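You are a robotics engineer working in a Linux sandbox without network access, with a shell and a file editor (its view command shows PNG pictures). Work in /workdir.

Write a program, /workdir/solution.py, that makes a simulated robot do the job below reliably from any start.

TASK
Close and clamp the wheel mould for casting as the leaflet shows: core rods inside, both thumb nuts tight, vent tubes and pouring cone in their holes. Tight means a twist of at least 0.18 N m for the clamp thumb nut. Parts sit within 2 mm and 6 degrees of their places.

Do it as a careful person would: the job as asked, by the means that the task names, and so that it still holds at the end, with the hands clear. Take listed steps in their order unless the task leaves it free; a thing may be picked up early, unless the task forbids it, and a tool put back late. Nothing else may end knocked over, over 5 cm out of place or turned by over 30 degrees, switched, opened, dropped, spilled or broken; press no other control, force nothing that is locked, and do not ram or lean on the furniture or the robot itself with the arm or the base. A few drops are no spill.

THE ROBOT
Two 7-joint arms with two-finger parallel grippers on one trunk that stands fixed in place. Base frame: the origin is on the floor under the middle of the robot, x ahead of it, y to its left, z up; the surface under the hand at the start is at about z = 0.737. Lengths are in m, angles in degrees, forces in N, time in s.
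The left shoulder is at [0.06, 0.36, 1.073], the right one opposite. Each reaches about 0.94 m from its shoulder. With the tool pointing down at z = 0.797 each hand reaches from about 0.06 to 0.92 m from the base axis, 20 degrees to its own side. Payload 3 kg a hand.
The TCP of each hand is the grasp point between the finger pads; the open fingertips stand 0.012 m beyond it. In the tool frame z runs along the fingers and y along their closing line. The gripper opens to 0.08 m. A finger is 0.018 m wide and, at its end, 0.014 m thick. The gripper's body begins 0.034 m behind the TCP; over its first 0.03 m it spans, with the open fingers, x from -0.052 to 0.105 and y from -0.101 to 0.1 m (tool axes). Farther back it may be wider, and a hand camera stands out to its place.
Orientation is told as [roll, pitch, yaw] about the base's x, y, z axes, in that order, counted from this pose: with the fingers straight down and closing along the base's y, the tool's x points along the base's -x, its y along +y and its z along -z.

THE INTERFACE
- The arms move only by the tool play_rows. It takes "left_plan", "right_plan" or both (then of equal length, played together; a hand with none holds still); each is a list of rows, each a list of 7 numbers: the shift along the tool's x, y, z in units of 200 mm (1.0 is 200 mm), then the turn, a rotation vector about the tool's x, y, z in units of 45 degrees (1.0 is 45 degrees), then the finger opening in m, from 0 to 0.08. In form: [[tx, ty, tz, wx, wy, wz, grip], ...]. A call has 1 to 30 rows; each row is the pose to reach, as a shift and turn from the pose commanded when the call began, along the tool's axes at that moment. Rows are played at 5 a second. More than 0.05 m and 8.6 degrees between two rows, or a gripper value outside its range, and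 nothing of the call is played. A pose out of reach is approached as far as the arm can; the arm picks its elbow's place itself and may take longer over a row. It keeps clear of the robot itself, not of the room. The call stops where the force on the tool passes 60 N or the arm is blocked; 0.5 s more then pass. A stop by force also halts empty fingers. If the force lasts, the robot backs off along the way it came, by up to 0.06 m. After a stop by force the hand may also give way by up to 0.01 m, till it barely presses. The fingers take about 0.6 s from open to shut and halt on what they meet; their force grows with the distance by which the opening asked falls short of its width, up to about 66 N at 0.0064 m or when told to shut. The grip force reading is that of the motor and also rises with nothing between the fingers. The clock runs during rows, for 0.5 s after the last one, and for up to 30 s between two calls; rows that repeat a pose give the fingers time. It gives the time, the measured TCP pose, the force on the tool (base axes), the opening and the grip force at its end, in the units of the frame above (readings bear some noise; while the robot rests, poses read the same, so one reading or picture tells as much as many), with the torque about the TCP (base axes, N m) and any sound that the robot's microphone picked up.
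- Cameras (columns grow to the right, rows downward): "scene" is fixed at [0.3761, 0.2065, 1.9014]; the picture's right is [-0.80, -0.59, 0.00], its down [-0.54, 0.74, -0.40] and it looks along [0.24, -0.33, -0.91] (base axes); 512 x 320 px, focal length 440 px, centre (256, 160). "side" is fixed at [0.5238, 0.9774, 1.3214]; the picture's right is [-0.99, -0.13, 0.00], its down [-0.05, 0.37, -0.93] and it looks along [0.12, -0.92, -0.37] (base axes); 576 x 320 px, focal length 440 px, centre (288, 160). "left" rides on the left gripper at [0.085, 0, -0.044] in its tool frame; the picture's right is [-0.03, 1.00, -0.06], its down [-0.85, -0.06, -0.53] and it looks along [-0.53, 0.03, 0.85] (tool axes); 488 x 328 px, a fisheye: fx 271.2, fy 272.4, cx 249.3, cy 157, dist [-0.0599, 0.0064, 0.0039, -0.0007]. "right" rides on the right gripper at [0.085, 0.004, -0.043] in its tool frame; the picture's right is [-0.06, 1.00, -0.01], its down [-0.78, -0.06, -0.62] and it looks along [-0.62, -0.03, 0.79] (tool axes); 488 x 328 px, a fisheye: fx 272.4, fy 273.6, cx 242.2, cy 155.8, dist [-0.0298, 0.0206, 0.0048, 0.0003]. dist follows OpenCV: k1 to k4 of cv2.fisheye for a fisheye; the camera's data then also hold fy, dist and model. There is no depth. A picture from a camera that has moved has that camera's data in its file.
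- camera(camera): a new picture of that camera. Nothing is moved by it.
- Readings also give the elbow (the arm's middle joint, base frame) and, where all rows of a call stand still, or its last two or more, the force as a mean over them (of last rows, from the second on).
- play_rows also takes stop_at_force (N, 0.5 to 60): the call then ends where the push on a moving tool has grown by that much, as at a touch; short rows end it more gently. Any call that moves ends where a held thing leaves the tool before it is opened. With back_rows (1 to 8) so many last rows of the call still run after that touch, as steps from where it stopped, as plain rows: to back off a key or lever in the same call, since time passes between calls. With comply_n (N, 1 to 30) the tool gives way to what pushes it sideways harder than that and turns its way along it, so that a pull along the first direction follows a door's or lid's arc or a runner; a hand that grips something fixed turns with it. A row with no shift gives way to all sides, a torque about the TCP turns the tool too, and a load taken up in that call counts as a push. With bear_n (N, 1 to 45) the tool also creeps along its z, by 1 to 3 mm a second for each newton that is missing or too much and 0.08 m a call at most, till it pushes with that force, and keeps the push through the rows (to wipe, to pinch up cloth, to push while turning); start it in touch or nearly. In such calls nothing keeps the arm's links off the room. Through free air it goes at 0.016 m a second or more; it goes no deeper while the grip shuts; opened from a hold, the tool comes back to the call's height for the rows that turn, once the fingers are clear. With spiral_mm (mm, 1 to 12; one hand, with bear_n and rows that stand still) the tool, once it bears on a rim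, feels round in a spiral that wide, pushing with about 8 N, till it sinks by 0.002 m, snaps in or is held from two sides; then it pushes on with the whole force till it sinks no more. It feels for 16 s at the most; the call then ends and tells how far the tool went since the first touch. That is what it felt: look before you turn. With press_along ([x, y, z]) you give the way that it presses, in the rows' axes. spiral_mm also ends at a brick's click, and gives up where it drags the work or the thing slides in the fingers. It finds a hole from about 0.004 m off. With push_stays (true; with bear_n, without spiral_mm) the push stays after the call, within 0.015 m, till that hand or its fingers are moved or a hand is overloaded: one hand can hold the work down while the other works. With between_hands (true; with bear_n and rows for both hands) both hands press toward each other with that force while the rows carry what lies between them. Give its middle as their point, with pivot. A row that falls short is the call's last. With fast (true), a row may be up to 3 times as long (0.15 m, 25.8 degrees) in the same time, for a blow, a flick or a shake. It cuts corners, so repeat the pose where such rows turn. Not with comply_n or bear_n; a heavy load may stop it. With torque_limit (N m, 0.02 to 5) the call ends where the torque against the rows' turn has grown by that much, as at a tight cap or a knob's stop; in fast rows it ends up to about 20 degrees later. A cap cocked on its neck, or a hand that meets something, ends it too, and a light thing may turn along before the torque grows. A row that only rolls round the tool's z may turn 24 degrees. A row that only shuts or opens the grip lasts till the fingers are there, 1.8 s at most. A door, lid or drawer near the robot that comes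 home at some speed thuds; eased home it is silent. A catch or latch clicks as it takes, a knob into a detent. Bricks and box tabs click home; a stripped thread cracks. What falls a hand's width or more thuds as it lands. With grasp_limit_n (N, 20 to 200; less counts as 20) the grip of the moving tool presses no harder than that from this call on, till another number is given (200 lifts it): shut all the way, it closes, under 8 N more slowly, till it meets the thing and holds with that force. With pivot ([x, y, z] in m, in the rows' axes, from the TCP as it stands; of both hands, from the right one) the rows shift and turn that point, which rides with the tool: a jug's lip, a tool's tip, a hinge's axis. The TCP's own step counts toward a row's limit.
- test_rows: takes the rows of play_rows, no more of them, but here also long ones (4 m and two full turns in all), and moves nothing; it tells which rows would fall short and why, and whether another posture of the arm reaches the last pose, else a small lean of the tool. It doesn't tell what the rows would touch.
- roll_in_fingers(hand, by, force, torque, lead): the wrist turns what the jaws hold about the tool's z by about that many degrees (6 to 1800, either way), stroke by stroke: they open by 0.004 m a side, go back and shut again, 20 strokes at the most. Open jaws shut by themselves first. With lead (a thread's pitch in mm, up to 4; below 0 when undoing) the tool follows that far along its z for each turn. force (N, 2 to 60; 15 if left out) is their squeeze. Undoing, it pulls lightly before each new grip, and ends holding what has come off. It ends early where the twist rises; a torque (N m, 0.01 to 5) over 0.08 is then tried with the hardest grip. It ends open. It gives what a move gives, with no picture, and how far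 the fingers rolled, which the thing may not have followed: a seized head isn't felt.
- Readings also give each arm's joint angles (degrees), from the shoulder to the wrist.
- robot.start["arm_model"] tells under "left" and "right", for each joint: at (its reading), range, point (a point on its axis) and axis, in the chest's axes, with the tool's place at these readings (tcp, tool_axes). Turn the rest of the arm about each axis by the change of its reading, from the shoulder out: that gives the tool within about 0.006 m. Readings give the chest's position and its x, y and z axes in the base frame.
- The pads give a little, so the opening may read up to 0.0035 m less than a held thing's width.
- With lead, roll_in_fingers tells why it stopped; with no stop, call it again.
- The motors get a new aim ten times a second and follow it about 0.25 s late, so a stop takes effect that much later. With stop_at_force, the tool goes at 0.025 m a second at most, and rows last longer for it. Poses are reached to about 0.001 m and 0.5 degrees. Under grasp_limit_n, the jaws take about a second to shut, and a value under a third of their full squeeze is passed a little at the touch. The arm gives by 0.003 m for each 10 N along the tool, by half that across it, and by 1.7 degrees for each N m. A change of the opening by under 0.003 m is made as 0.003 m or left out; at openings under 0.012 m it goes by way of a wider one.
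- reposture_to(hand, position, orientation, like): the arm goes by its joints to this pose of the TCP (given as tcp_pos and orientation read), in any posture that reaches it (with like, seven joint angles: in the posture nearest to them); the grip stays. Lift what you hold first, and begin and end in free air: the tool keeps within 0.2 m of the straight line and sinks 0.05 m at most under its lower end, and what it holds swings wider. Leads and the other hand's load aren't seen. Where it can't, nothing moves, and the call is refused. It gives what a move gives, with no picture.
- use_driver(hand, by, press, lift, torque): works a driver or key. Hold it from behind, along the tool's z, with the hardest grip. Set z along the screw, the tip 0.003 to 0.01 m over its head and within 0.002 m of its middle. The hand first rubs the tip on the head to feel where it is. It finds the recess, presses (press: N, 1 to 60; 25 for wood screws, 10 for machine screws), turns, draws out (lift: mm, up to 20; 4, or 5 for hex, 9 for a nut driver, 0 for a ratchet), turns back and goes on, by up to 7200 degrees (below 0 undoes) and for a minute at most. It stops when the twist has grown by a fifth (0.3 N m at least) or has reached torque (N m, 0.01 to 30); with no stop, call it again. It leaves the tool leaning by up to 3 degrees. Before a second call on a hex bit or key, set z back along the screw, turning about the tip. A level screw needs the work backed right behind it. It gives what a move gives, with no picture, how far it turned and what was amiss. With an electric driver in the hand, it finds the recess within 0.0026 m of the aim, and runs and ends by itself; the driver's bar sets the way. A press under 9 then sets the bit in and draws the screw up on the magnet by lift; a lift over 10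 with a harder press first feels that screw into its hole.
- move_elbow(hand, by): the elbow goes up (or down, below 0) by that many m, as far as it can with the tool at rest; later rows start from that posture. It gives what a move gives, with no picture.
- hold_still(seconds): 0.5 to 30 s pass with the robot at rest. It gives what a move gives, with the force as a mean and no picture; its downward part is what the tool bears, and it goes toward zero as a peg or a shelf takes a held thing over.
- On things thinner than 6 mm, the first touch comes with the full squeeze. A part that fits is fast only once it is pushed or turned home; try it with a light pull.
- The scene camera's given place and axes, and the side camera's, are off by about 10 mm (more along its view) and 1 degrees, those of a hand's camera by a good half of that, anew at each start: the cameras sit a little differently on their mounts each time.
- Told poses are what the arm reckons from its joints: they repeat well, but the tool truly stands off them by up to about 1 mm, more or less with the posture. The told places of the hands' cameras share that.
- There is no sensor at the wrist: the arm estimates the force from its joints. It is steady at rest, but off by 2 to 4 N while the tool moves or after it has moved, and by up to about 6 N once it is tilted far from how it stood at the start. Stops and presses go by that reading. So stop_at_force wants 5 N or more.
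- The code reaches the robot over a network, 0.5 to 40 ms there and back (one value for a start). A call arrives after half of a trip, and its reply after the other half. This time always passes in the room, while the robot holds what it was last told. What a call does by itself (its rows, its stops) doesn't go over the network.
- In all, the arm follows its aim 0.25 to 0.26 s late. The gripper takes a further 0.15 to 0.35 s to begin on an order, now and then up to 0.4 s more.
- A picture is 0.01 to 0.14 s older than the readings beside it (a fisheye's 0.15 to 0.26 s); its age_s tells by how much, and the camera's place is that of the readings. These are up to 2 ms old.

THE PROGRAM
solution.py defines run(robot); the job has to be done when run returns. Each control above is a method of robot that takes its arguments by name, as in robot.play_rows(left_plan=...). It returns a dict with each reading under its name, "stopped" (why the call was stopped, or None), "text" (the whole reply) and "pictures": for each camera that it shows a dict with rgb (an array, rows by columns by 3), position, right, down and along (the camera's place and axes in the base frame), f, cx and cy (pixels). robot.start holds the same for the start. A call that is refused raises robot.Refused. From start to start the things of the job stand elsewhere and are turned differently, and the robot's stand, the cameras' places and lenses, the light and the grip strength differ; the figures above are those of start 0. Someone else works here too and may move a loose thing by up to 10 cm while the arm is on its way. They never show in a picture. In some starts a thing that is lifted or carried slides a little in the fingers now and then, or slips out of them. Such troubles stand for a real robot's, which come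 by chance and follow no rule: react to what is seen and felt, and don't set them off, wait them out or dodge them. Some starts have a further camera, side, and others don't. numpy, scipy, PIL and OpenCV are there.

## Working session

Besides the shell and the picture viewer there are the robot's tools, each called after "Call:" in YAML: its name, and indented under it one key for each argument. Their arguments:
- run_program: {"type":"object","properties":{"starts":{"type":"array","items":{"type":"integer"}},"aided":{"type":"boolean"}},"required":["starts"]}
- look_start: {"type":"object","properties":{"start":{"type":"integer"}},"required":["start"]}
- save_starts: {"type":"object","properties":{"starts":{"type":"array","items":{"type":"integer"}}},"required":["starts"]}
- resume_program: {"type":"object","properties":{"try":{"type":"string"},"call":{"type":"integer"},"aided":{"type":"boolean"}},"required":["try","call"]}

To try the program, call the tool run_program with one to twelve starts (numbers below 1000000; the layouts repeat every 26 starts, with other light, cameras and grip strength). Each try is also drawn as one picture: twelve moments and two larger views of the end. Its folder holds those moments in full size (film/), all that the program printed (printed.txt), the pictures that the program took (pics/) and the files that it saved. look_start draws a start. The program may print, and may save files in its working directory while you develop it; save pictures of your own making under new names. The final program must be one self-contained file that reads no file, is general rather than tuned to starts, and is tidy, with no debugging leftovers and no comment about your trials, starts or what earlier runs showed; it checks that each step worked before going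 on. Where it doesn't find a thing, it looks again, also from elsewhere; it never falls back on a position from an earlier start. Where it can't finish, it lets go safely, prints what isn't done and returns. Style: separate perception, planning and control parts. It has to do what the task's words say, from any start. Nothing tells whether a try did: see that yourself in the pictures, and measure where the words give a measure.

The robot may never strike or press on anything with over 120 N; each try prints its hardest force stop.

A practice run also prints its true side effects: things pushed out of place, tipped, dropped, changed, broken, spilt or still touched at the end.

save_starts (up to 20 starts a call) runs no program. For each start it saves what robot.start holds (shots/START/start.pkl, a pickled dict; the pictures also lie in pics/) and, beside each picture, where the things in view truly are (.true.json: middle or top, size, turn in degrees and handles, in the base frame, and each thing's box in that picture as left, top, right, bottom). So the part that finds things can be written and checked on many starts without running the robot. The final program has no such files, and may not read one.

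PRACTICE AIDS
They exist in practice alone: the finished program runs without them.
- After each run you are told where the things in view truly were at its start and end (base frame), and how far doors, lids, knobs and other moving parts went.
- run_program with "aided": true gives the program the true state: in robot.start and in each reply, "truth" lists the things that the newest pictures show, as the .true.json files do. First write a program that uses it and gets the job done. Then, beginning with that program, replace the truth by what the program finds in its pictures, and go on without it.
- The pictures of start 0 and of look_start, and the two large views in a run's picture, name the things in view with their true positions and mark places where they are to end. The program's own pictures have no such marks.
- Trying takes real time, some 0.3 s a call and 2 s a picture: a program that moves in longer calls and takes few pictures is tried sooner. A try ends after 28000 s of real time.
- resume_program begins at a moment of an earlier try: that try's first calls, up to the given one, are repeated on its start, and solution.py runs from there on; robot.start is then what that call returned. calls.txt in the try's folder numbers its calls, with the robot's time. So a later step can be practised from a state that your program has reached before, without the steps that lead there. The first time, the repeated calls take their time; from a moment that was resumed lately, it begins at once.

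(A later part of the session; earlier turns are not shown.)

Call:
run_program:
  starts: [8013,8014,8015,8016,8017,8018,8019,8020,8021,8022,8023,8024]

```text
start 8013: the program ran to its end; ended at 1194 s after 725 calls; force stops 0; side effects: none; picture: runs/046_start8013/film.png
truly, at the start (base frame, m): pink mould half middle [0.628, 0.182, 0.763], turned -100.0 degrees; blue mould half middle [0.666, -0.217, 0.761], turned 16.0 degrees; pressure plate middle [0.785, -0.068, 0.757], turned 104.0 degrees; brass core rod middle [0.747, 0.175, 0.767], turned 57.0 degrees; vent tube middle [0.754, 0.093, 0.779], turned 60.0 degrees; brass core rod middle [0.775, 0.128, 0.769], turned -71.0 degrees; vent tube middle [0.776, 0.044, 0.78], turned 9.0 degrees; pouring cone middle [0.811, -0.169, 0.774], turned -2.0 degrees; clamp thumb nut middle [0.762, -0.249, 0.759], turned 50.0 degrees; clamp thumb nut middle [0.83, -0.304, 0.759], turned -79.0 degrees; clamp bed middle [0.675, -0.064, 0.781], turned -89.0 degrees; teal project board middle [0.717, -0.064, 0.756], turned -89.0 degrees
truly, at the end (base frame, m): pink mould half middle [0.676, -0.066, 0.772], turned -90.0 degrees; blue mould half middle [0.676, -0.066, 0.787], turned 90.0 degrees; pressure plate middle [0.675, -0.066, 0.799], turned 90.0 degrees; brass core rod middle [0.676, -0.088, 0.779], turned 15.0 degrees; vent tube middle [0.666, -0.041, 0.812], turned 23.0 degrees; brass core rod middle [0.676, -0.043, 0.779], turned -58.0 degrees; vent tube middle [0.686, -0.091, 0.812], turned -28.0 degrees; pouring cone middle [0.676, -0.065, 0.808], turned 41.0 degrees; clamp thumb nut middle [0.675, -0.004, 0.81], turned 124.0 degrees; clamp thumb nut middle [0.676, -0.127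, 0.81], turned 129.0 degrees
The mould is closed and clamped, with its tubes and cone in.
cpu 56

start 8014: the program ran to its end; ended at 1276 s after 710 calls; force stops 0; side effects: none; picture: runs/046_start8014/film.png
truly, at the start (base frame, m): pink mould half middle [0.574, 0.235, 0.763], turned -125.0 degrees; blue mould half middle [0.611, -0.143, 0.761], turned -61.0 degrees; pressure plate middle [0.68, 0.005, 0.756], turned -84.0 degrees; brass core rod middle [0.691, 0.264, 0.769], turned -172.0 degrees; vent tube middle [0.696, 0.175, 0.781], turned -94.0 degrees; brass core rod middle [0.673, 0.208, 0.767], turned -154.0 degrees; vent tube middle [0.699, 0.13, 0.781], turned 61.0 degrees; pouring cone middle [0.663, 0.145, 0.775], turned 98.0 degrees; clamp thumb nut middle [0.765, -0.183, 0.759], turned -110.0 degrees; clamp thumb nut middle [0.595, -0.308, 0.759], turned -63.0 degrees; clamp bed middle [0.598, 0.01, 0.782], turned -86.0 degrees; teal project board middle [0.642, 0.012, 0.755], turned -86.0 degrees; mould leaflet middle [0.915, 0.047, 0.876], turned -88.0 degrees
truly, at the end (base frame, m): pink mould half middle [0.598, 0.011, 0.772], turned 93.0 degrees; blue mould half middle [0.598, 0.011, 0.788], turned -87.0 degrees; pressure plate middle [0.598, 0.01, 0.801], turned -87.0 degrees; brass core rod middle [0.599, -0.013, 0.78], turned 168.0 degrees; vent tube middle [0.586, 0.037, 0.815], turned -175.0 degrees; brass core rod middle [0.597, 0.035, 0.78], turned -169.0 degrees; vent tube middle [0.611, -0.016, 0.815], turned 23.0 degrees; pouring cone middle [0.598, 0.011, 0.81], turned 88.0 degrees; clamp thumb nut middle [0.601, -0.054, 0.812], turned 13.0 degrees; clamp thumb nut middle [0.594, 0.076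, 0.812], turned -53.0 degrees
The mould is closed and clamped, with its tubes and cone in.
cpu 104

start 8015: the program ran to its end; ended at 1517 s after 865 calls; force stops 3, the hardest at 60 N; side effects: none; picture: runs/046_start8015/film.png
truly, at the start (base frame, m): pink mould half middle [0.657, -0.107, 0.768], turned 68.0 degrees; blue mould half middle [0.642, 0.269, 0.766], turned 87.0 degrees; pressure plate middle [0.716, 0.074, 0.762], turned 80.0 degrees; brass core rod middle [0.719, 0.293, 0.772], turned -4.0 degrees; vent tube middle [0.707, 0.214, 0.784], turned -24.0 degrees; brass core rod middle [0.737, 0.257, 0.774], turned 136.0 degrees; vent tube middle [0.735, 0.171, 0.786], turned -26.0 degrees; pouring cone middle [0.703, 0.18, 0.78], turned 10.0 degrees; clamp thumb nut middle [0.773, -0.1, 0.764], turned -24.0 degrees; clamp thumb nut middle [0.682, -0.261, 0.764], turned 53.0 degrees; clamp bed middle [0.627, 0.063, 0.787], turned -91.0 degrees; teal project board middle [0.67, 0.062, 0.761], turned -91.0 degrees; mould leaflet middle [0.942, 0.019, 0.882], turned -92.0 degrees
truly, at the end (base frame, m): pink mould half middle [0.629, -0.051, 0.778], turned 92.0 degrees; blue mould half middle [0.629, -0.051, 0.793], turned -88.0 degrees; pressure plate middle [0.629, -0.052, 0.806], turned 92.0 degrees; brass core rod middle [0.63, -0.074, 0.785], turned -19.0 degrees; vent tube middle [0.64, -0.077, 0.818], turned -4.0 degrees; brass core rod middle [0.628, -0.028, 0.785], turned 118.0 degrees; vent tube middle [0.617, -0.026, 0.819], turned -78.0 degrees; pouring cone middle [0.629, -0.052, 0.814], turned -8.0 degrees; clamp thumb nut middle [0.631, -0.115, 0.816], turned -150.0 degrees; clamp thumb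 nut middle [0.626, 0.012, 0.816], turned -102.0 degrees; clamp bed middle [0.629, -0.052, 0.787], turned -88.0 degrees
Setback: the mould is not where it was.
Setback: the left arm was stopped on its way.
Setback: the left arm was stopped on its way.
Setback: the left arm was stopped on its way.
Setback: the left arm was stopped on its way.
Setback: the left arm was stopped on its way.
Setback: the left arm was stopped on its way.
Setback: the thumb nut is not on its stud.
Setback: the thumb nut is not on its stud.
The mould is closed and clamped, with its tubes and cone in.
cpu 148

start 8016: the program ran to its end; ended at 1178 s after 692 calls; force stops 0; side effects: none; picture: runs/046_start8016/film.png
truly, at the start (base frame, m): pink mould half middle [0.603, 0.232, 0.756], turned -126.0 degrees; blue mould half middle [0.699, -0.066, 0.754], turned 140.0 degrees; pressure plate middle [0.79, 0.095, 0.75], turned -90.0 degrees; brass core rod middle [0.726, 0.342, 0.76], turned 77.0 degrees; vent tube middle [0.762, 0.266, 0.774], turned 90.0 degrees; brass core rod middle [0.755, 0.31, 0.762], turned -89.0 degrees; vent tube middle [0.768, 0.223, 0.774], turned -115.0 degrees; pouring cone middle [0.77, -0.024, 0.768], turned -91.0 degrees; clamp thumb nut middle [0.854, -0.086, 0.752], turned -143.0 degrees; clamp thumb nut middle [0.752, -0.196, 0.752], turned 61.0 degrees; clamp bed middle [0.678, 0.098, 0.775], turned -82.0 degrees; teal project board middle [0.721, 0.104, 0.749], turned -82.0 degrees
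truly, at the end (base frame, m): pink mould half middle [0.679, 0.098, 0.766], turned 96.0 degrees; blue mould half middle [0.679, 0.097, 0.781], turned 96.0 degrees; pressure plate middle [0.679, 0.097, 0.794], turned -84.0 degrees; brass core rod middle [0.677, 0.121, 0.773], turned 53.0 degrees; vent tube middle [0.692, 0.072, 0.807], turned 45.0 degrees; brass core rod middle [0.682, 0.075, 0.773], turned -103.0 degrees; vent tube middle [0.666, 0.122, 0.807], turned -159.0 degrees; pouring cone middle [0.679, 0.097, 0.803], turned -48.0 degrees; clamp thumb nut middle [0.672, 0.161, 0.805], turned 61.0 degrees; clamp thumb nut middle [0.686, 0.034, 0.805], turned -13.0 degrees
The mould is closed and clamped, with its tubes and cone in.
cpu 50

start 8017: the program ran to its end; ended at 1248 s after 739 calls; force stops 0; side effects: none; picture: runs/046_start8017/film.png
truly, at the start (base frame, m): pink mould half middle [0.659, 0.113, 0.766], turned 102.0 degrees; blue mould half middle [0.614, -0.201, 0.764], turned -81.0 degrees; pressure plate middle [0.777, -0.073, 0.759], turned 85.0 degrees; brass core rod middle [0.818, 0.156, 0.772], turned -8.0 degrees; vent tube middle [0.8, 0.072, 0.784], turned -45.0 degrees; brass core rod middle [0.794, 0.127, 0.77], turned 105.0 degrees; vent tube middle [0.791, 0.031, 0.784], turned 84.0 degrees; pouring cone middle [0.8, -0.187, 0.777], turned 172.0 degrees; clamp thumb nut middle [0.716, -0.278, 0.762], turned 9.0 degrees; clamp thumb nut middle [0.641, -0.318, 0.762], turned 58.0 degrees; clamp bed middle [0.665, -0.054, 0.784], turned -102.0 degrees; teal project board middle [0.707, -0.063, 0.759], turned -102.0 degrees
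truly, at the end (base frame, m): pink mould half middle [0.668, -0.054, 0.775], turned 76.0 degrees; blue mould half middle [0.668, -0.054, 0.791], turned -104.0 degrees; pressure plate middle [0.667, -0.054, 0.803], turned 76.0 degrees; brass core rod middle [0.663, -0.076, 0.782], turned -36.0 degrees; vent tube middle [0.664, -0.026, 0.816], turned -79.0 degrees; brass core rod middle [0.674, -0.032, 0.782], turned 89.0 degrees; vent tube middle [0.672, -0.081, 0.816], turned 31.0 degrees; pouring cone middle [0.668, -0.054, 0.812], turned -138.0 degrees; clamp thumb nut middle [0.653, -0.115, 0.813], turned 25.0 degrees; clamp thumb nut middle [0.683, 0.007, 0.814], turned -2.0 degrees
Setback: the pressure plate slipped out of the fingers.
The mould is closed and clamped, with its tubes and cone in.
cpu 56

start 8018: the program ran to its end; ended at 1153 s after 696 calls; force stops 0; side effects: none; picture: runs/046_start8018/film.png
truly, at the start (base frame, m): pink mould half middle [0.575, 0.172, 0.762], turned -72.0 degrees; blue mould half middle [0.612, -0.219, 0.76], turned 22.0 degrees; pressure plate middle [0.722, -0.045, 0.755], turned 91.0 degrees; brass core rod middle [0.743, 0.226, 0.766], turned -17.0 degrees; vent tube middle [0.738, 0.116, 0.779], turned -12.0 degrees; brass core rod middle [0.741, 0.159, 0.768], turned 39.0 degrees; vent tube middle [0.735, 0.074, 0.779], turned 48.0 degrees; pouring cone middle [0.638, -0.146, 0.773], turned 19.0 degrees; clamp thumb nut middle [0.779, -0.189, 0.758], turned -170.0 degrees; clamp thumb nut middle [0.773, -0.294, 0.758], turned -106.0 degrees; clamp bed middle [0.622, -0.028, 0.78], turned -94.0 degrees; teal project board middle [0.665, -0.031, 0.755], turned -94.0 degrees
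truly, at the end (base frame, m): pink mould half middle [0.624, -0.027, 0.771], turned -96.0 degrees; blue mould half middle [0.625, -0.027, 0.786], turned 84.0 degrees; pressure plate middle [0.624, -0.027, 0.799], turned 83.0 degrees; brass core rod middle [0.627, -0.004, 0.778], turned -39.0 degrees; vent tube middle [0.617, -0.001, 0.812], turned -49.0 degrees; vent tube middle [0.632, -0.054, 0.812], turned 12.0 degrees; pouring cone middle [0.625, -0.027, 0.807], turned 26.0 degrees; clamp thumb nut middle [0.617, -0.089, 0.809], turned -90.0 degrees; clamp thumb nut middle [0.631, 0.036, 0.809], turned -130.0 degrees
The mould is closed and clamped, with its tubes and cone in.
cpu 45

start 8019: the program ran to its end; ended at 1263 s after 749 calls; force stops 0; side effects: none; picture: runs/046_start8019/film.png
truly, at the start (base frame, m): pink mould half middle [0.564, 0.086, 0.762], turned -82.0 degrees; blue mould half middle [0.6, -0.257, 0.761], turned -163.0 degrees; pressure plate middle [0.73, -0.082, 0.756], turned -61.0 degrees; brass core rod middle [0.694, 0.16, 0.766], turned 43.0 degrees; vent tube middle [0.7, 0.07, 0.778], turned 168.0 degrees; brass core rod middle [0.694, 0.107, 0.766], turned -156.0 degrees; vent tube middle [0.721, 0.029, 0.78], turned 156.0 degrees; pouring cone middle [0.725, -0.255, 0.774], turned 170.0 degrees; clamp thumb nut middle [0.785, -0.036, 0.759], turned -105.0 degrees; clamp thumb nut middle [0.683, -0.329, 0.759], turned 70.0 degrees; clamp bed middle [0.62, -0.081, 0.781], turned -89.0 degrees; teal project board middle [0.662, -0.08, 0.755], turned -89.0 degrees
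truly, at the end (base frame, m): pink mould half middle [0.618, -0.082, 0.772], turned -89.0 degrees; blue mould half middle [0.617, -0.082, 0.787], turned -89.0 degrees; pressure plate middle [0.617, -0.083, 0.799], turned -90.0 degrees; vent tube middle [0.606, -0.057, 0.812], turned 131.0 degrees; brass core rod middle [0.617, -0.06, 0.778], turned -164.0 degrees; vent tube middle [0.628, -0.108, 0.812], turned 150.0 degrees; pouring cone middle [0.617, -0.082, 0.807], turned -141.0 degrees; clamp thumb nut middle [0.618, -0.144, 0.809], turned -137.0 degrees; clamp thumb nut middle [0.617, -0.02, 0.809], turned -58.0 degrees
Setback: the thumb nut is not on its stud.
The mould is closed and clamped, with its tubes and cone in.
cpu 59

start 8020: the program ran to its end; ended at 1264 s after 765 calls; force stops 0; side effects: none; picture: runs/046_start8020/film.png
truly, at the start (base frame, m): pink mould half middle [0.653, -0.157, 0.758], turned 23.0 degrees; blue mould half middle [0.684, 0.208, 0.756], turned -70.0 degrees; pressure plate middle [0.757, -0.011, 0.751], turned 83.0 degrees; brass core rod middle [0.782, 0.254, 0.762], turned -150.0 degrees; vent tube middle [0.779, 0.137, 0.776], turned -92.0 degrees; brass core rod middle [0.782, 0.182, 0.764], turned -156.0 degrees; vent tube middle [0.775, 0.093, 0.776], turned -66.0 degrees; pouring cone middle [0.8, -0.239, 0.77], turned 140.0 degrees; clamp thumb nut middle [0.819, 0.072, 0.754], turned -43.0 degrees; clamp thumb nut middle [0.703, -0.332, 0.754], turned -117.0 degrees; clamp bed middle [0.658, -0.012, 0.777], turned -94.0 degrees; teal project board middle [0.702, -0.016, 0.75], turned -94.0 degrees
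truly, at the end (base frame, m): pink mould half middle [0.658, -0.012, 0.768], turned 84.0 degrees; blue mould half middle [0.659, -0.012, 0.784], turned -96.0 degrees; pressure plate middle [0.658, -0.013, 0.796], turned 84.0 degrees; brass core rod middle [0.656, -0.036, 0.775], turned 180.0 degrees; vent tube middle [0.667, -0.04, 0.81], turned -123.0 degrees; brass core rod middle [0.66, 0.012, 0.775], turned -171.0 degrees; vent tube middle [0.65, 0.015, 0.81], turned -108.0 degrees; pouring cone middle [0.657, -0.012, 0.805], turned -174.0 degrees; clamp thumb nut middle [0.651, -0.077, 0.807], turned 40.0 degrees; clamp thumb nut middle [0.664, 0.053, 0.807], turned -135.0 degrees
Setback: the core rod slipped out of the fingers.
Setback: the blue mould half slipped out of the fingers.
The mould is closed and clamped, with its tubes and cone in.
cpu 72

start 8021: the program ran to its end; ended at 1164 s after 700 calls; force stops 0; side effects: none; picture: runs/046_start8021/film.png
truly, at the start (base frame, m): pink mould half middle [0.657, -0.003, 0.768], turned -169.0 degrees; blue mould half middle [0.577, 0.346, 0.766], turned 155.0 degrees; pressure plate middle [0.725, 0.136, 0.761], turned -93.0 degrees; brass core rod middle [0.693, 0.379, 0.774], turned -40.0 degrees; vent tube middle [0.702, 0.29, 0.787], turned -97.0 degrees; brass core rod middle [0.697, 0.334, 0.774], turned -59.0 degrees; vent tube middle [0.706, 0.245, 0.787], turned -114.0 degrees; pouring cone middle [0.759, -0.017, 0.78], turned -109.0 degrees; clamp thumb nut middle [0.695, -0.067, 0.764], turned 64.0 degrees; clamp thumb nut middle [0.684, -0.161, 0.764], turned 6.0 degrees; clamp bed middle [0.608, 0.121, 0.788], turned -84.0 degrees; teal project board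 middle [0.653, 0.125, 0.761], turned -84.0 degrees
truly, at the end (base frame, m): pink mould half middle [0.605, 0.121, 0.778], turned -87.0 degrees; blue mould half middle [0.605, 0.121, 0.794], turned 93.0 degrees; pressure plate middle [0.606, 0.12, 0.807], turned -87.0 degrees; brass core rod middle [0.604, 0.145, 0.785], turned -71.0 degrees; vent tube middle [0.617, 0.095, 0.82], turned -137.0 degrees; brass core rod middle [0.607, 0.097, 0.785], turned -86.0 degrees; vent tube middle [0.593, 0.148, 0.821], turned -161.0 degrees; pouring cone middle [0.605, 0.121, 0.816], turned -66.0 degrees; clamp thumb nut middle [0.609, 0.055, 0.818], turned 72.0 degrees; clamp thumb nut middle [0.602, 0.186, 0.818], turned -110.0 degrees
The mould is closed and clamped, with its tubes and cone in.
cpu 50

start 8022: the program ran to its end; ended at 1151 s after 699 calls; force stops 0; side effects: none; picture: runs/046_start8022/film.png
truly, at the start (base frame, m): pink mould half middle [0.667, -0.144, 0.753], turned 75.0 degrees; blue mould half middle [0.677, 0.253, 0.751], turned 95.0 degrees; pressure plate middle [0.772, 0.018, 0.746], turned 87.0 degrees; brass core rod middle [0.779, 0.259, 0.757], turned 153.0 degrees; vent tube middle [0.791, 0.16, 0.771], turned -14.0 degrees; brass core rod middle [0.768, 0.195, 0.757], turned 151.0 degrees; vent tube middle [0.789, 0.117, 0.771], turned 99.0 degrees; pouring cone middle [0.848, -0.174, 0.765], turned -88.0 degrees; clamp thumb nut middle [0.746, -0.111, 0.749], turned 103.0 degrees; clamp thumb nut middle [0.774, -0.324, 0.749], turned 172.0 degrees; clamp bed middle [0.677, 0.011, 0.772], turned -93.0 degrees; teal project board middle [0.721, 0.009, 0.746], turned -93.0 degrees
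truly, at the end (base frame, m): pink mould half middle [0.678, 0.009, 0.763], turned 85.0 degrees; blue mould half middle [0.678, 0.009, 0.778], turned 85.0 degrees; pressure plate middle [0.677, 0.008, 0.791], turned 85.0 degrees; brass core rod middle [0.68, 0.032, 0.77], turned 130.0 degrees; vent tube middle [0.687, -0.018, 0.804], turned -53.0 degrees; brass core rod middle [0.676, -0.014, 0.77], turned 130.0 degrees; vent tube middle [0.67, 0.035, 0.804], turned 52.0 degrees; pouring cone middle [0.678, 0.009, 0.8], turned -38.0 degrees; clamp thumb nut middle [0.672, -0.055, 0.801], turned -74.0 degrees; clamp thumb nut middle [0.683, 0.072, 0.802], turned -157.0 degrees
The mould is closed and clamped, with its tubes and cone in.
cpu 50

start 8023: the program ran to its end; ended at 1084 s after 643 calls; force stops 0; side effects: none; picture: runs/046_start8023/film.png
truly, at the start (base frame, m): pink mould half middle [0.691, 0.133, 0.767], turned -162.0 degrees; blue mould half middle [0.639, -0.219, 0.765], turned -8.0 degrees; pressure plate middle [0.753, -0.077, 0.76], turned -91.0 degrees; brass core rod middle [0.772, 0.159, 0.771], turned -70.0 degrees; vent tube middle [0.787, 0.082, 0.784], turned 42.0 degrees; brass core rod middle [0.793, 0.123, 0.772], turned 136.0 degrees; vent tube middle [0.78, 0.041, 0.784], turned -95.0 degrees; pouring cone middle [0.797, -0.19, 0.778], turned -47.0 degrees; clamp thumb nut middle [0.717, -0.251, 0.763], turned 138.0 degrees; clamp thumb nut middle [0.663, -0.289, 0.763], turned 10.0 degrees; clamp bed middle [0.662, -0.049, 0.785], turned -99.0 degrees; teal project board middle [0.704, -0.056, 0.76], turned -99.0 degrees
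truly, at the end (base frame, m): pink mould half middle [0.661, -0.051, 0.776], turned 80.0 degrees; blue mould half middle [0.661, -0.051, 0.791], turned 80.0 degrees; pressure plate middle [0.66, -0.051, 0.803], turned -100.0 degrees; brass core rod middle [0.665, -0.029, 0.783], turned -115.0 degrees; vent tube middle [0.655, -0.025, 0.816], turned 10.0 degrees; brass core rod middle [0.657, -0.073, 0.783], turned 125.0 degrees; vent tube middle [0.666, -0.078, 0.816], turned -142.0 degrees; pouring cone middle [0.66, -0.051, 0.812], turned 2.0 degrees; clamp thumb nut middle [0.65, -0.111, 0.813], turned -20.0 degrees; clamp thumb nut middle [0.671, 0.01, 0.814], turned -98.0 degrees
The mould is closed and clamped, with its tubes and cone in.
cpu 44

start 8024: the program crashed; ended at 2105 s after 823 calls; force stops 1, the hardest at 60 N; side effects: none; picture: runs/046_start8024/film.png
truly, at the start (base frame, m): pink mould half middle [0.57, -0.203, 0.75], turned 169.0 degrees; blue mould half middle [0.643, 0.152, 0.749], turned 115.0 degrees; pressure plate middle [0.725, -0.079, 0.744], turned 98.0 degrees; brass core rod middle [0.755, 0.145, 0.754], turned 15.0 degrees; vent tube middle [0.729, 0.07, 0.768], turned -5.0 degrees; brass core rod middle [0.748, 0.095, 0.754], turned 1.0 degrees; vent tube middle [0.725, 0.029, 0.768], turned 170.0 degrees; pouring cone middle [0.729, -0.238, 0.762], turned 153.0 degrees; clamp thumb nut middle [0.753, -0.176, 0.747], turned -16.0 degrees; clamp thumb nut middle [0.735, -0.325, 0.747], turned -71.0 degrees; clamp bed middle [0.612, -0.066, 0.768], turned -96.0 degrees; teal project board middle [0.654, -0.071, 0.744], turned -96.0 degrees; mould leaflet middle [0.924, -0.083, 0.865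], turned -99.0 degrees
truly, at the end (base frame, m): pink mould half middle [0.613, -0.066, 0.76], turned -96.0 degrees; blue mould half middle [0.613, -0.065, 0.775], turned 84.0 degrees; pressure plate middle [0.677, -0.071, 0.749], turned 90.0 degrees; brass core rod middle [0.615, -0.044, 0.766], turned -5.0 degrees; vent tube middle [0.729, 0.07, 0.768], turned -5.0 degrees; vent tube middle [0.725, 0.029, 0.768], turned 170.0 degrees; pouring cone middle [0.729, -0.238, 0.762], turned 153.0 degrees; clamp thumb nut middle [0.753, -0.176, 0.747], turned -16.0 degrees; clamp thumb nut middle [0.735, -0.325, 0.747], turned -71.0 degrees
^^^^^^^^^^^^^^^^^^^^^^^^^^^^^^^^^^^^^^^^^^^^
  File "solution.py", line 1283, in play
    reply = self.call("play_rows", **{f"{self.side}_plan": np.array(rows).tolist()}, **options)
  File "solution.py", line 1401, in call
    reply = super().call(control, **arguments)
  File "solution.py", line 1275, in call
    reply = getattr(self.robot, control)(**arguments)
  File "solution.py", line 1948, in f
    assert r.get('clock', 0) - s.start['clock'] < 2100, 'dev time limit'
           ^^^^^^^^^^^^^^^^^^^^^^^^^^^^^^^^^^^^^^^^^^^
AssertionError: dev time limit

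During handling of the above exception, another exception occurred:

Traceback (most recent call last):
  File "solution.py", line 1972, in run
    _run(TAP)
    ~~~~^^^^^
  File "solution.py", line 1929, in run
    job.withdraw()
    ~~~~~~~~~~~~^^
  File "solution.py", line 1921, in withdraw
    self.attempt(hand.park)
    ~~~~~~~~~~~~^^^^^^^^^^^
  File "solution.py", line 1898, in attempt
    action(*arguments)
    ~~~~~~^^^^^^^^^^^^
  File "solution.py", line 1432, in park
    self.go(tool_pose(place, 0))
    ~~~~~~~^^^^^^^^^^^^^^^^^^^^^
  File "solution.py", line 1419, in go
    self.travel(tool, self.level(self.aim, tool))
    ~~~~~~~~~~~^^^^^^^^^^^^^^^^^^^^^^^^^^^^^^^^^^
  File "solution.py", line 1312, in travel
    if not self.move(*stations, goal, rest=4):
           ~~~~~~~~~^^^^^^^^^^^^^^^^^^^^^^^^^
  File "solution.py", line 1305, in move
    return all(self.play(poses[first:first + self.ROWS_A_CALL], **options)
  File "solution.py", line 1305, in <genexpr>
    return all(self.play(poses[first:first + self.ROWS_A_CALL], **options)
               ~~~~~~~~~^^^^^^^^^^^^^^^^^^^^^^^^^^^^^^^^^^^^^^^^^^^^^^^^^^
  File "solution.py", line 1283, in play
    reply = self.call("play_rows", **{f"{self.side}_plan": np.array(rows).tolist()}, **options)
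  File "solution.py", line 1401, in call
    reply = super().call(control, **arguments)
  File "solution.py", line 1275, in call
    reply = getattr(self.robot, control)(**arguments)
  File "solution.py", line 1948, in f
    assert r.get('clock', 0) - s.start['clock'] < 2100, 'dev time limit'
           ^^^^^^^^^^^^^^^^^^^^^^^^^^^^^^^^^^^^^^^^^^^
AssertionError: dev time limit
```

```bash
cd /workdir && grep "on stud" runs/046*/notes.txt | cut -c6-; echo; grep -v "guess\|tight \|stroke" runs/046_start8015/notes.txt | cut -c1-260 | head -130
```

```text
046_start8013/notes.txt:[215 t=390]   on stud 0.775 0.91 [0.57 0.38] @675.1,-3.3,809.7
046_start8013/notes.txt:[311 t=560]   on stud 0.87 0.886 [ 0.11 -0.47] @677.3,-127.0,809.8
046_start8014/notes.txt:[263 t=522]   on stud 0.782 0.971 [ 0.1  -0.05] @593.9,75.2,812.3
046_start8014/notes.txt:[358 t=700]   on stud 0.827 0.972 [ 0.46 -0.23] @602.1,-55.1,812.4
046_start8015/notes.txt:[283 t=527]   on stud 0.799 0.378 [-5.56  0.3 ] @619.3,7.7,814.3
046_start8015/notes.txt:[337 t=638]   on stud 0.677 0.939 [ 2.28 -0.34] @623.6,7.6,814.1
046_start8015/notes.txt:[418 t=806]   on stud 0.773 0.954 [ 1.76 -0.16] @622.9,9.5,814.3
046_start8015/notes.txt:[504 t=949]   on stud 0.831 0.833 [ 0.92 -0.5 ] @631.5,-114.5,816.1
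046_start8016/notes.txt:[247 t=435]   on stud 0.885 0.934 [ 1.15 -0.39] @668.9,162.1,804.7
046_start8016/notes.txt:[344 t=604]   on stud 0.904 0.972 [ 0.03 -0.62] @686.6,34.6,804.8
046_start8017/notes.txt:[258 t=466]   on stud 0.859 0.969 [-0.24 -0.09] @679.2,7.5,812.5
046_start8017/notes.txt:[340 t=616]   on stud 0.849 0.96 [ 0.03 -0.5 ] @652.6,-114.7,812.5
046_start8018/notes.txt:[224 t=392]   on stud 0.811 0.918 [-0.26 -0.06] @627.2,34.6,809.8
046_start8018/notes.txt:[319 t=561]   on stud 0.808 0.91 [0.31 0.06] @617.7,-90.8,809.7
046_start8019/notes.txt:[236 t=407]   on stud 0.799 0.935 [ 0.38 -0.27] @618.5,-18.6,808.6
046_start8019/notes.txt:[343 t=593]   on stud 0.849 0.907 [2.57 0.81] @622.9,-143.5,810.1
046_start8019/notes.txt:[394 t=691]   on stud 0.876 0.971 [ 1.07 -0.34] @620.4,-143.8,808.3
046_start8020/notes.txt:[294 t=526]   on stud 0.822 0.947 [-0.35 -0.44] @664.2,53.1,805.7
046_start8020/notes.txt:[399 t=701]   on stud 0.973 0.962 [0.39 0.06] @653.9,-76.6,805.8
046_start8021/notes.txt:[232 t=402]   on stud 0.84 0.972 [-0.01  0.79] @601.5,184.9,818.1
046_start8021/notes.txt:[324 t=568]   on stud 0.879 0.972 [0.15 0.12] @615.2,55.0,818.1
046_start8022/notes.txt:[235 t=405]   on stud 0.8 0.931 [ 0.67 -0.01] @680.7,75.3,800.6
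046_start8022/notes.txt:[325 t=563]   on stud 0.816 0.911 [-0.31 -0.43] @674.7,-52.7,800.7
046_start8023/notes.txt:[221 t=389]   on stud 0.86 0.947 [0.23 0.18] @672.1,11.7,812.1
046_start8023/notes.txt:[302 t=533]   on stud 0.863 0.893 [ 0.57 -0.51] @652.6,-111.3,811.8

[6 t=6] bed 0.986 [628.42  59.77 751.23]
[20 t=36] left calibrated 0.98 [626.91  62.45 756.98] 0.963 @626.9,62.4,757.0
   [21] ! move_elbow left hand out of reach, approached as far as the arm can: row 1
[36 t=69] right calibrated 0.99 [627.16  63.32 757.28] 0.963 @627.2,63.3,757.3
   [37] ! move_elbow right hand out of reach, approached as far as the arm can: row 1
[55 t=110] survey 12 12 half @641.7,269.1,757.6 half @656.8,-107.6,757.5 late @715.5,74.4,757.5  nut @682.1,-261.3,757.9  nut @772.6,-100.0,757.9 cone @702.6,180.2,757.8 tube @734.5,170.4,758.9 tube @707.0,213.7,757.0  rod @736.2,256.6,758.9  rod @719.1,292.3,
[55 t=110] ===== pink mould half pink mould half fit right 2.3 [-0. -0. 68.] [ 0.  0. 89.]
[59 t=144]   mould 0.98 clam @626.7,62.5,757.1
[63 t=149]   located 0.91 @656.6,-107.5,757.3 [-0.2   0.17 -0.13]
[66 t=153]   hover 0.84 @656.5,-107.5,757.4
[69 t=158]   reached 0.0 [-0.4  0.1  1.3]
[72 t=160]   gripped @656.5,-107.6,757.5 50.4 52.0 20.4 [-0.5  0.   1.9]
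[75 t=165]   in hand 0.74 [-0.09  0.17  0.53] [ 0.1  -0.46  0.23] @627.0,62.1,787.8 50.3 mould 0.65
[82 t=177]    peck 0 [0. 0.] [ 0.03 -0.27] depth 4.6
[83 t=179]     down [0.57 0.36 0.53] [ 0.1 -1.4  0.5]
[87 t=185]   result 0.93 [-0.09 -0.34 -0.05] 0.3 @626.5,62.1,767.0
[87 t=185] ===== core rod core rod fit left 2.2 [ -0.  -0. -24.] [  0.  -0. -39.]
   [88] ! move_elbow right hand out of reach, approached as far as the arm can: row 1
[93 t=198]   mould 0.9 clam @626.7,62.6,757.3 pink @626.5,62.5,767.4
[97 t=204]   located 0.85 @736.1,256.7,758.8 [-0.09  0.1  -0.12]
[100 t=208]   hover 0.82 @736.1,256.7,758.7
[102 t=211]   reached 0.0 [ 1.4 -1.4  1.5]
[105 t=213]   gripped @736.1,256.7,758.7 4.8 5.6 33.4 [ 1.2 -1.2  1.4]
[108 t=218]   in hand 0.62 [ 0.   -0.41  0.  ] [-0.  0.  0.] @627.2,84.7,796.1 4.8 mould 0.87
[113 t=226]    peck 0 [0. 0.] [ 0.27 -0.04] depth 9.2
[114 t=230]     down [-0.06  0.03 -1.15] [ 0.6 -2.   1.6]
[118 t=236]   result 0.86 [ 0.18 -0.05 -0.97] 0.0 @627.0,85.5,769.2
[118 t=236] ===== core rod core rod fit left 2.4 [ -0.  -0. -24.] [  0.  -0. -47.]
[122 t=241]   mould 0.93 clam @626.7,62.5,757.2 pink @626.6,62.4,767.1
[122 t=241]   result 0.84 [ 0.07 -0.   -1.16] 0.2 @627.1,85.5,768.7
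[126 t=247]   located 0.6 @718.8,292.4,756.8 [-0.31  0.09 -0.15]
[129 t=251]   hover 0.54 @718.8,292.4,756.8
[133 t=257]   reached 0.0 [-1.3 -1.5  3.4]
[136 t=259]   gripped @718.9,292.4,756.6 4.8 5.6 33.8 [-1.1 -1.2  3.1]
[139 t=265]   in hand 0.61 [-0.   -0.31 -0.  ] [-0.  0. -0.] @626.4,38.8,795.0 4.8 mould 0.91
[141 t=268]    peck 0 [0. 0.] [-0.01 -0.14] depth 9.2
[142 t=272]     down [-0.32 -0.69 -0.53] [-1.3 -1.6  1.5]
[146 t=278]   result 0.88 [-0.26 -0.36 -0.63] 0.0 @625.9,38.8,769.2
[146 t=278] ===== blue mould half blue mould half fit left 1.7 [  0.  -0. -93.] [  0.  -0. -91.]
[150 t=283]   mould 0.92 clam @626.9,62.5,757.2 pink @626.7,62.3,767.3
[150 t=283]   result 0.85 [-0.06 -0.25 -1.12] 0.1 @627.1,85.3,768.9
[150 t=283]   result 0.87 [-0.29 -0.18 -0.61] 0.0 @625.9,39.1,769.2
[154 t=289]   located 0.78 @641.7,269.3,757.6 [-0.01  0.17 -0.04]
[157 t=293]   hover 0.93 @641.8,269.2,757.6
[160 t=298]   reached 0.0 [1.5 0.4 1.7]
[163 t=300]   gripped @641.8,269.2,757.7 50.4 52.0 19.9 [1.1 0.  1.5]
[166 t=305]   in hand 0.91 [ -1.82   0.36 -12.23] [0.12 0.45 0.1 ] @628.1,64.0,801.6 50.3 mould 0.02
[166 t=305] SETBACK the mould is not where it was
[167 t=311] SETBACK the left arm was stopped on its way
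   [168] ! play_rows stopped in row 6 (left hand): the force on the tool passed its limit at 60 N ; 
[168 t=312] SETBACK the left arm was stopped on its way
   [169] ! play_rows stopped in row 6 (left hand): the force on the tool passed its limit at 60 N ; 
[169 t=314] SETBACK the left arm was stopped on its way
[170 t=316] SETBACK the left arm was stopped on its way
[171 t=318] SETBACK the left arm was stopped on its way
   [172] ! play_rows stopped in row 6 (left hand): the force on the tool passed its limit at 60 N ; 
[172 t=320] SETBACK the left arm was stopped on its way
[174 t=322]   in hand 0.09 [1.67 0.11 4.43] [-0.02 -3.31  0.93] @588.4,-118.6,782.3 50.4 mould 0.06
[176 t=326]     down [ 3.36 -2.2  24.99] [-1.2 -2.3  2.7]
[177 t=327]     down [ 3.36 -2.2  24.99] [-1.7 -1.9  1.4]
[196 t=363] survey 9 9 half @598.9,-121.1,789.0 late @716.9,72.3,757.6  nut @774.3,-101.9,758.0  nut @684.4,-263.2,757.5 cone @703.6,177.9,757.9 tube @735.7,168.3,758.9 tube @708.2,211.5,757.0
[196 t=363] ===== blue mould half blue mould half fit right 1.5 [ -2. -41.  -2.] [ 0. -0. 93.]
[200 t=400]   mould 0.94 clam @627.7,-57.0,757.1 pink @627.3,-57.1,767.2
[200 t=400]   result 0.81 [-0.07 -0.13 -4.02] 0.0 @626.1,-34.1,765.9
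[204 t=408]   located 0.91 @598.7,-120.9,789.0 [-0.18  0.18  0.  ]
[207 t=412]   hover 0.75 @598.7,-120.9,789.0
[210 t=417]   reached 0.0 [-1.4  0.1 -0.4]
[213 t=420]   gripped @598.7,-120.9,789.0 50.4 52.0 19.3 [-1.3  0.3 -0.4]
[216 t=428]   in hand 0.78 [-0.17  0.44  0.73] [ 0.1  -0.52  0.13] @626.9,-58.4,813.4 50.4 mould 0.77
[219 t=433]    peck 0 [0. 0.] [ 0.02 -0.14] depth 14.3
[220 t=437]     down [0.21 0.12 0.32] [-0.2 -0.5  1.5]
[224 t=443]   result 0.94 [ 0.17  0.65 -0.53] 0.4 @627.6,-56.2,783.9
[224 t=443] ===== pressure plate pressure plate fit right 2.4 [ 0. -0. 80.] [ 0. -0. 93.]
[228 t=447]   mould 0.87 clam @627.7,-57.0,757.2 pink @627.5,-56.7,767.2 blue @627.6,-56.7,784.4
[232 t=452]   located 0.99 @716.8,72.4,757.6 [-0.03  0.14  0.02]
[235 t=456]   hover 0.94 @716.8,72.4,757.5
[238 t=461]   reached 0.0 [-1.2  0.1  0.7]
[241 t=463]   gripped @716.8,72.4,757.5 45.9 46.2 33.9 [-1.1  0.   0.8]
[244 t=468]   in hand 0.9 [-0.11  0.08 -0.51] [-0.04  0.43  0.01] @627.5,-58.1,830.4 45.9 mould 0.75
[251 t=480]    peck 0 [0. 0.] [-0.31 -0.01] depth 14.0
[252 t=484]     down [ 0.33 -0.01 -1.25] [-0.6 -0.4 -1.3]
[256 t=489]   result 0.91 [ 0.1  -0.13 -0.05] 0.6 @628.4,-57.5,801.9
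[256 t=489] ===== thumb nut thumb nut fit right 1.0 [-0. -0. 23.] [-0.  0. 45.]
[260 t=495]   mould 0.84 clam @628.1,-56.8,756.7 pink @628.1,-56.7,766.6 blue @628.3,-56.7,783.8 pres @628.3,-57.2,801.4
[264 t=501]   located 0.85 @684.2,-263.0,757.4 [-0.24  0.19 -0.06]
[267 t=504]   hover 0.85 @684.2,-263.0,757.4
[269 t=508]   reached 0.0 [ 0.5 -0.4  0.3]
[272 t=510]   gripped @684.1,-263.0,757.5 23.9 24.8 34.0 [ 0.4 -0.4  0.2]
[275 t=516]   in hand 0.92 [ 0.38  0.49 -0.  ] [ 0. -0.  0.] @625.8,8.1,830.9 23.9 mould 0.86
[280 t=524]    peck 0 [0. 0.] [-0.01  0.17] depth 1.0
[281 t=526]     down [-0.01 -0.01 -0.  ] [-0.6  0.1  0.5]
[283 t=527]   on stud 0.799 0.378 [-5.56  0.3 ] @619.3,7.7,814.3
[285 t=531] SETBACK the thumb nut is not on its stud
[287 t=534]   in hand 0.9 [-0.02 -0.02 -0.  ] [-0. -0.  0.] @622.0,89.2,771.9 23.9 mould 0.54
[289 t=538]     down [0.26 0.17 0.5 ] [-1.1  0.1  0. ]
[309 t=580] survey 7 7  nut @622.0,88.8,757.8  nut @774.2,-101.8,758.1 cone @703.8,178.1,757.8 tube @708.2,211.6,757.0 tube @735.7,168.4,758.9
[309 t=580] ===== thumb nut thumb nut fit left 1.1 [  0.  -0. -73.] [  0.   0. -51.]
[314 t=606]   mould 0.89 clam @627.6,-56.1,757.6 pink @627.7,-56.2,767.5 blue @628.0,-56.5,784.7 pres @627.9,-57.0,802.1
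[318 t=611]   located 0.96 @621.8,88.6,757.7 [-0.15 -0.25 -0.15]
[321 t=616]   hover 0.96 @621.9,88.5,757.6
[323 t=620]   reached 0.0 [ 1.3 -2.4  2.1]
[326 t=622]   gripped @621.9,88.5,757.7 23.7 24.8 34.2 [ 1.3 -2.4  2. ]
[329 t=627]   in hand 0.97 [ 0.43 -0.07 -0.  ] [0. 0. 0.] @624.7,7.2,832.1 23.7 mould 0.9
[334 t=634]    peck 0 [0. 0.] [-0.29  0.09] depth 1.0
[335 t=637]     down [ 0.06  0.26 -1.  ] [ 0.5 -0.2  1.5]
[337 t=638]   on stud 0.677 0.939 [ 2.28 -0.34] @623.6,7.6,814.1
[339 t=642] SETBACK the thumb nut is not on its stud
[341 t=646]   in hand 0.68 [ 0.06 -0.15 -0.  ] [ 0.  0. -0.] @622.7,91.3,772.2 23.9 mould 0.5
[343 t=650]     down [ 0.72 -0.24  0.66] [ 0.6 -0.4  3.3]
   [376] ! move_elbow left hand out of reach, approached as far as the arm can: row 1
   [377] ! move_elbow left hand out of reach, approached as far as the arm can: row 1
   [378] ! move_elbow left hand out of reach, approached as far as the arm can: row 1
[391 t=755] survey 7 7  nut @623.4,91.4,757.7  nut @774.6,-101.8,757.8 cone @704.0,178.0,757.9 tube @736.1,168.4,758.9 tube @708.6,211.5,757.0
[391 t=755] ===== thumb nut thumb nut fit left 1.0 [  0.   0. -73.] [  0.   0. -50.]
   [392] ! move_elbow right hand out of reach, approached as far as the arm can: row 1
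   [393] ! move_elbow right hand out of reach, approached as far as the arm can: row 1
   [394] ! move_elbow right hand out of reach, approached as far as the arm can: row 1
[399 t=782]   mould 0.87 clam @627.1,-54.4,757.2 pink @627.2,-54.6,767.0 blue @627.4,-55.1,784.2 pres @627.3,-55.2,801.7
[403 t=787]   located 0.95 @623.3,91.2,757.7 [-0.1  -0.27 -0.05]
[406 t=790]   hover 0.91 @623.3,91.1,757.7
[407 t=792]   reached 0.0 [ 1.2 -1.4  2.6]
[410 t=794]   gripped @623.3,91.0,757.6 23.8 24.8 34.0 [ 1.4 -1.4  2.7]
[413 t=799]   in hand 0.97 [ 0.16 -0.2  -0.  ] [0. 0. 0.] @623.4,8.6,831.5 23.8 mould 0.82
[415 t=803]    peck 0 [0. 0.] [-0.04  0.13] depth 1.0
[416 t=805]     down [-0.05  0.29 -0.31] [ 1.8 -2.3  1.8]
[418 t=806]   on stud 0.773 0.954 [ 1.76 -0.16] @622.9,9.5,814.3
[440 t=844]   result 0.98 [ 0.19 -0.01 -0.09] 0.2 @623.7,8.8,812.2
[444 t=849]   mould 0.87 clam @626.7,-52.6,757.5 pink @626.8,-52.6,767.2 blue @626.9,-53.1,784.4 pres @626.8,-53.1,802.0
[444 t=849]   nut over plate 0.67 4.36 @623.1,10.9,814.0 [0, 0]
[447 t=855]   reached 0.0 [ 0.3 -2.5  2.7]
```

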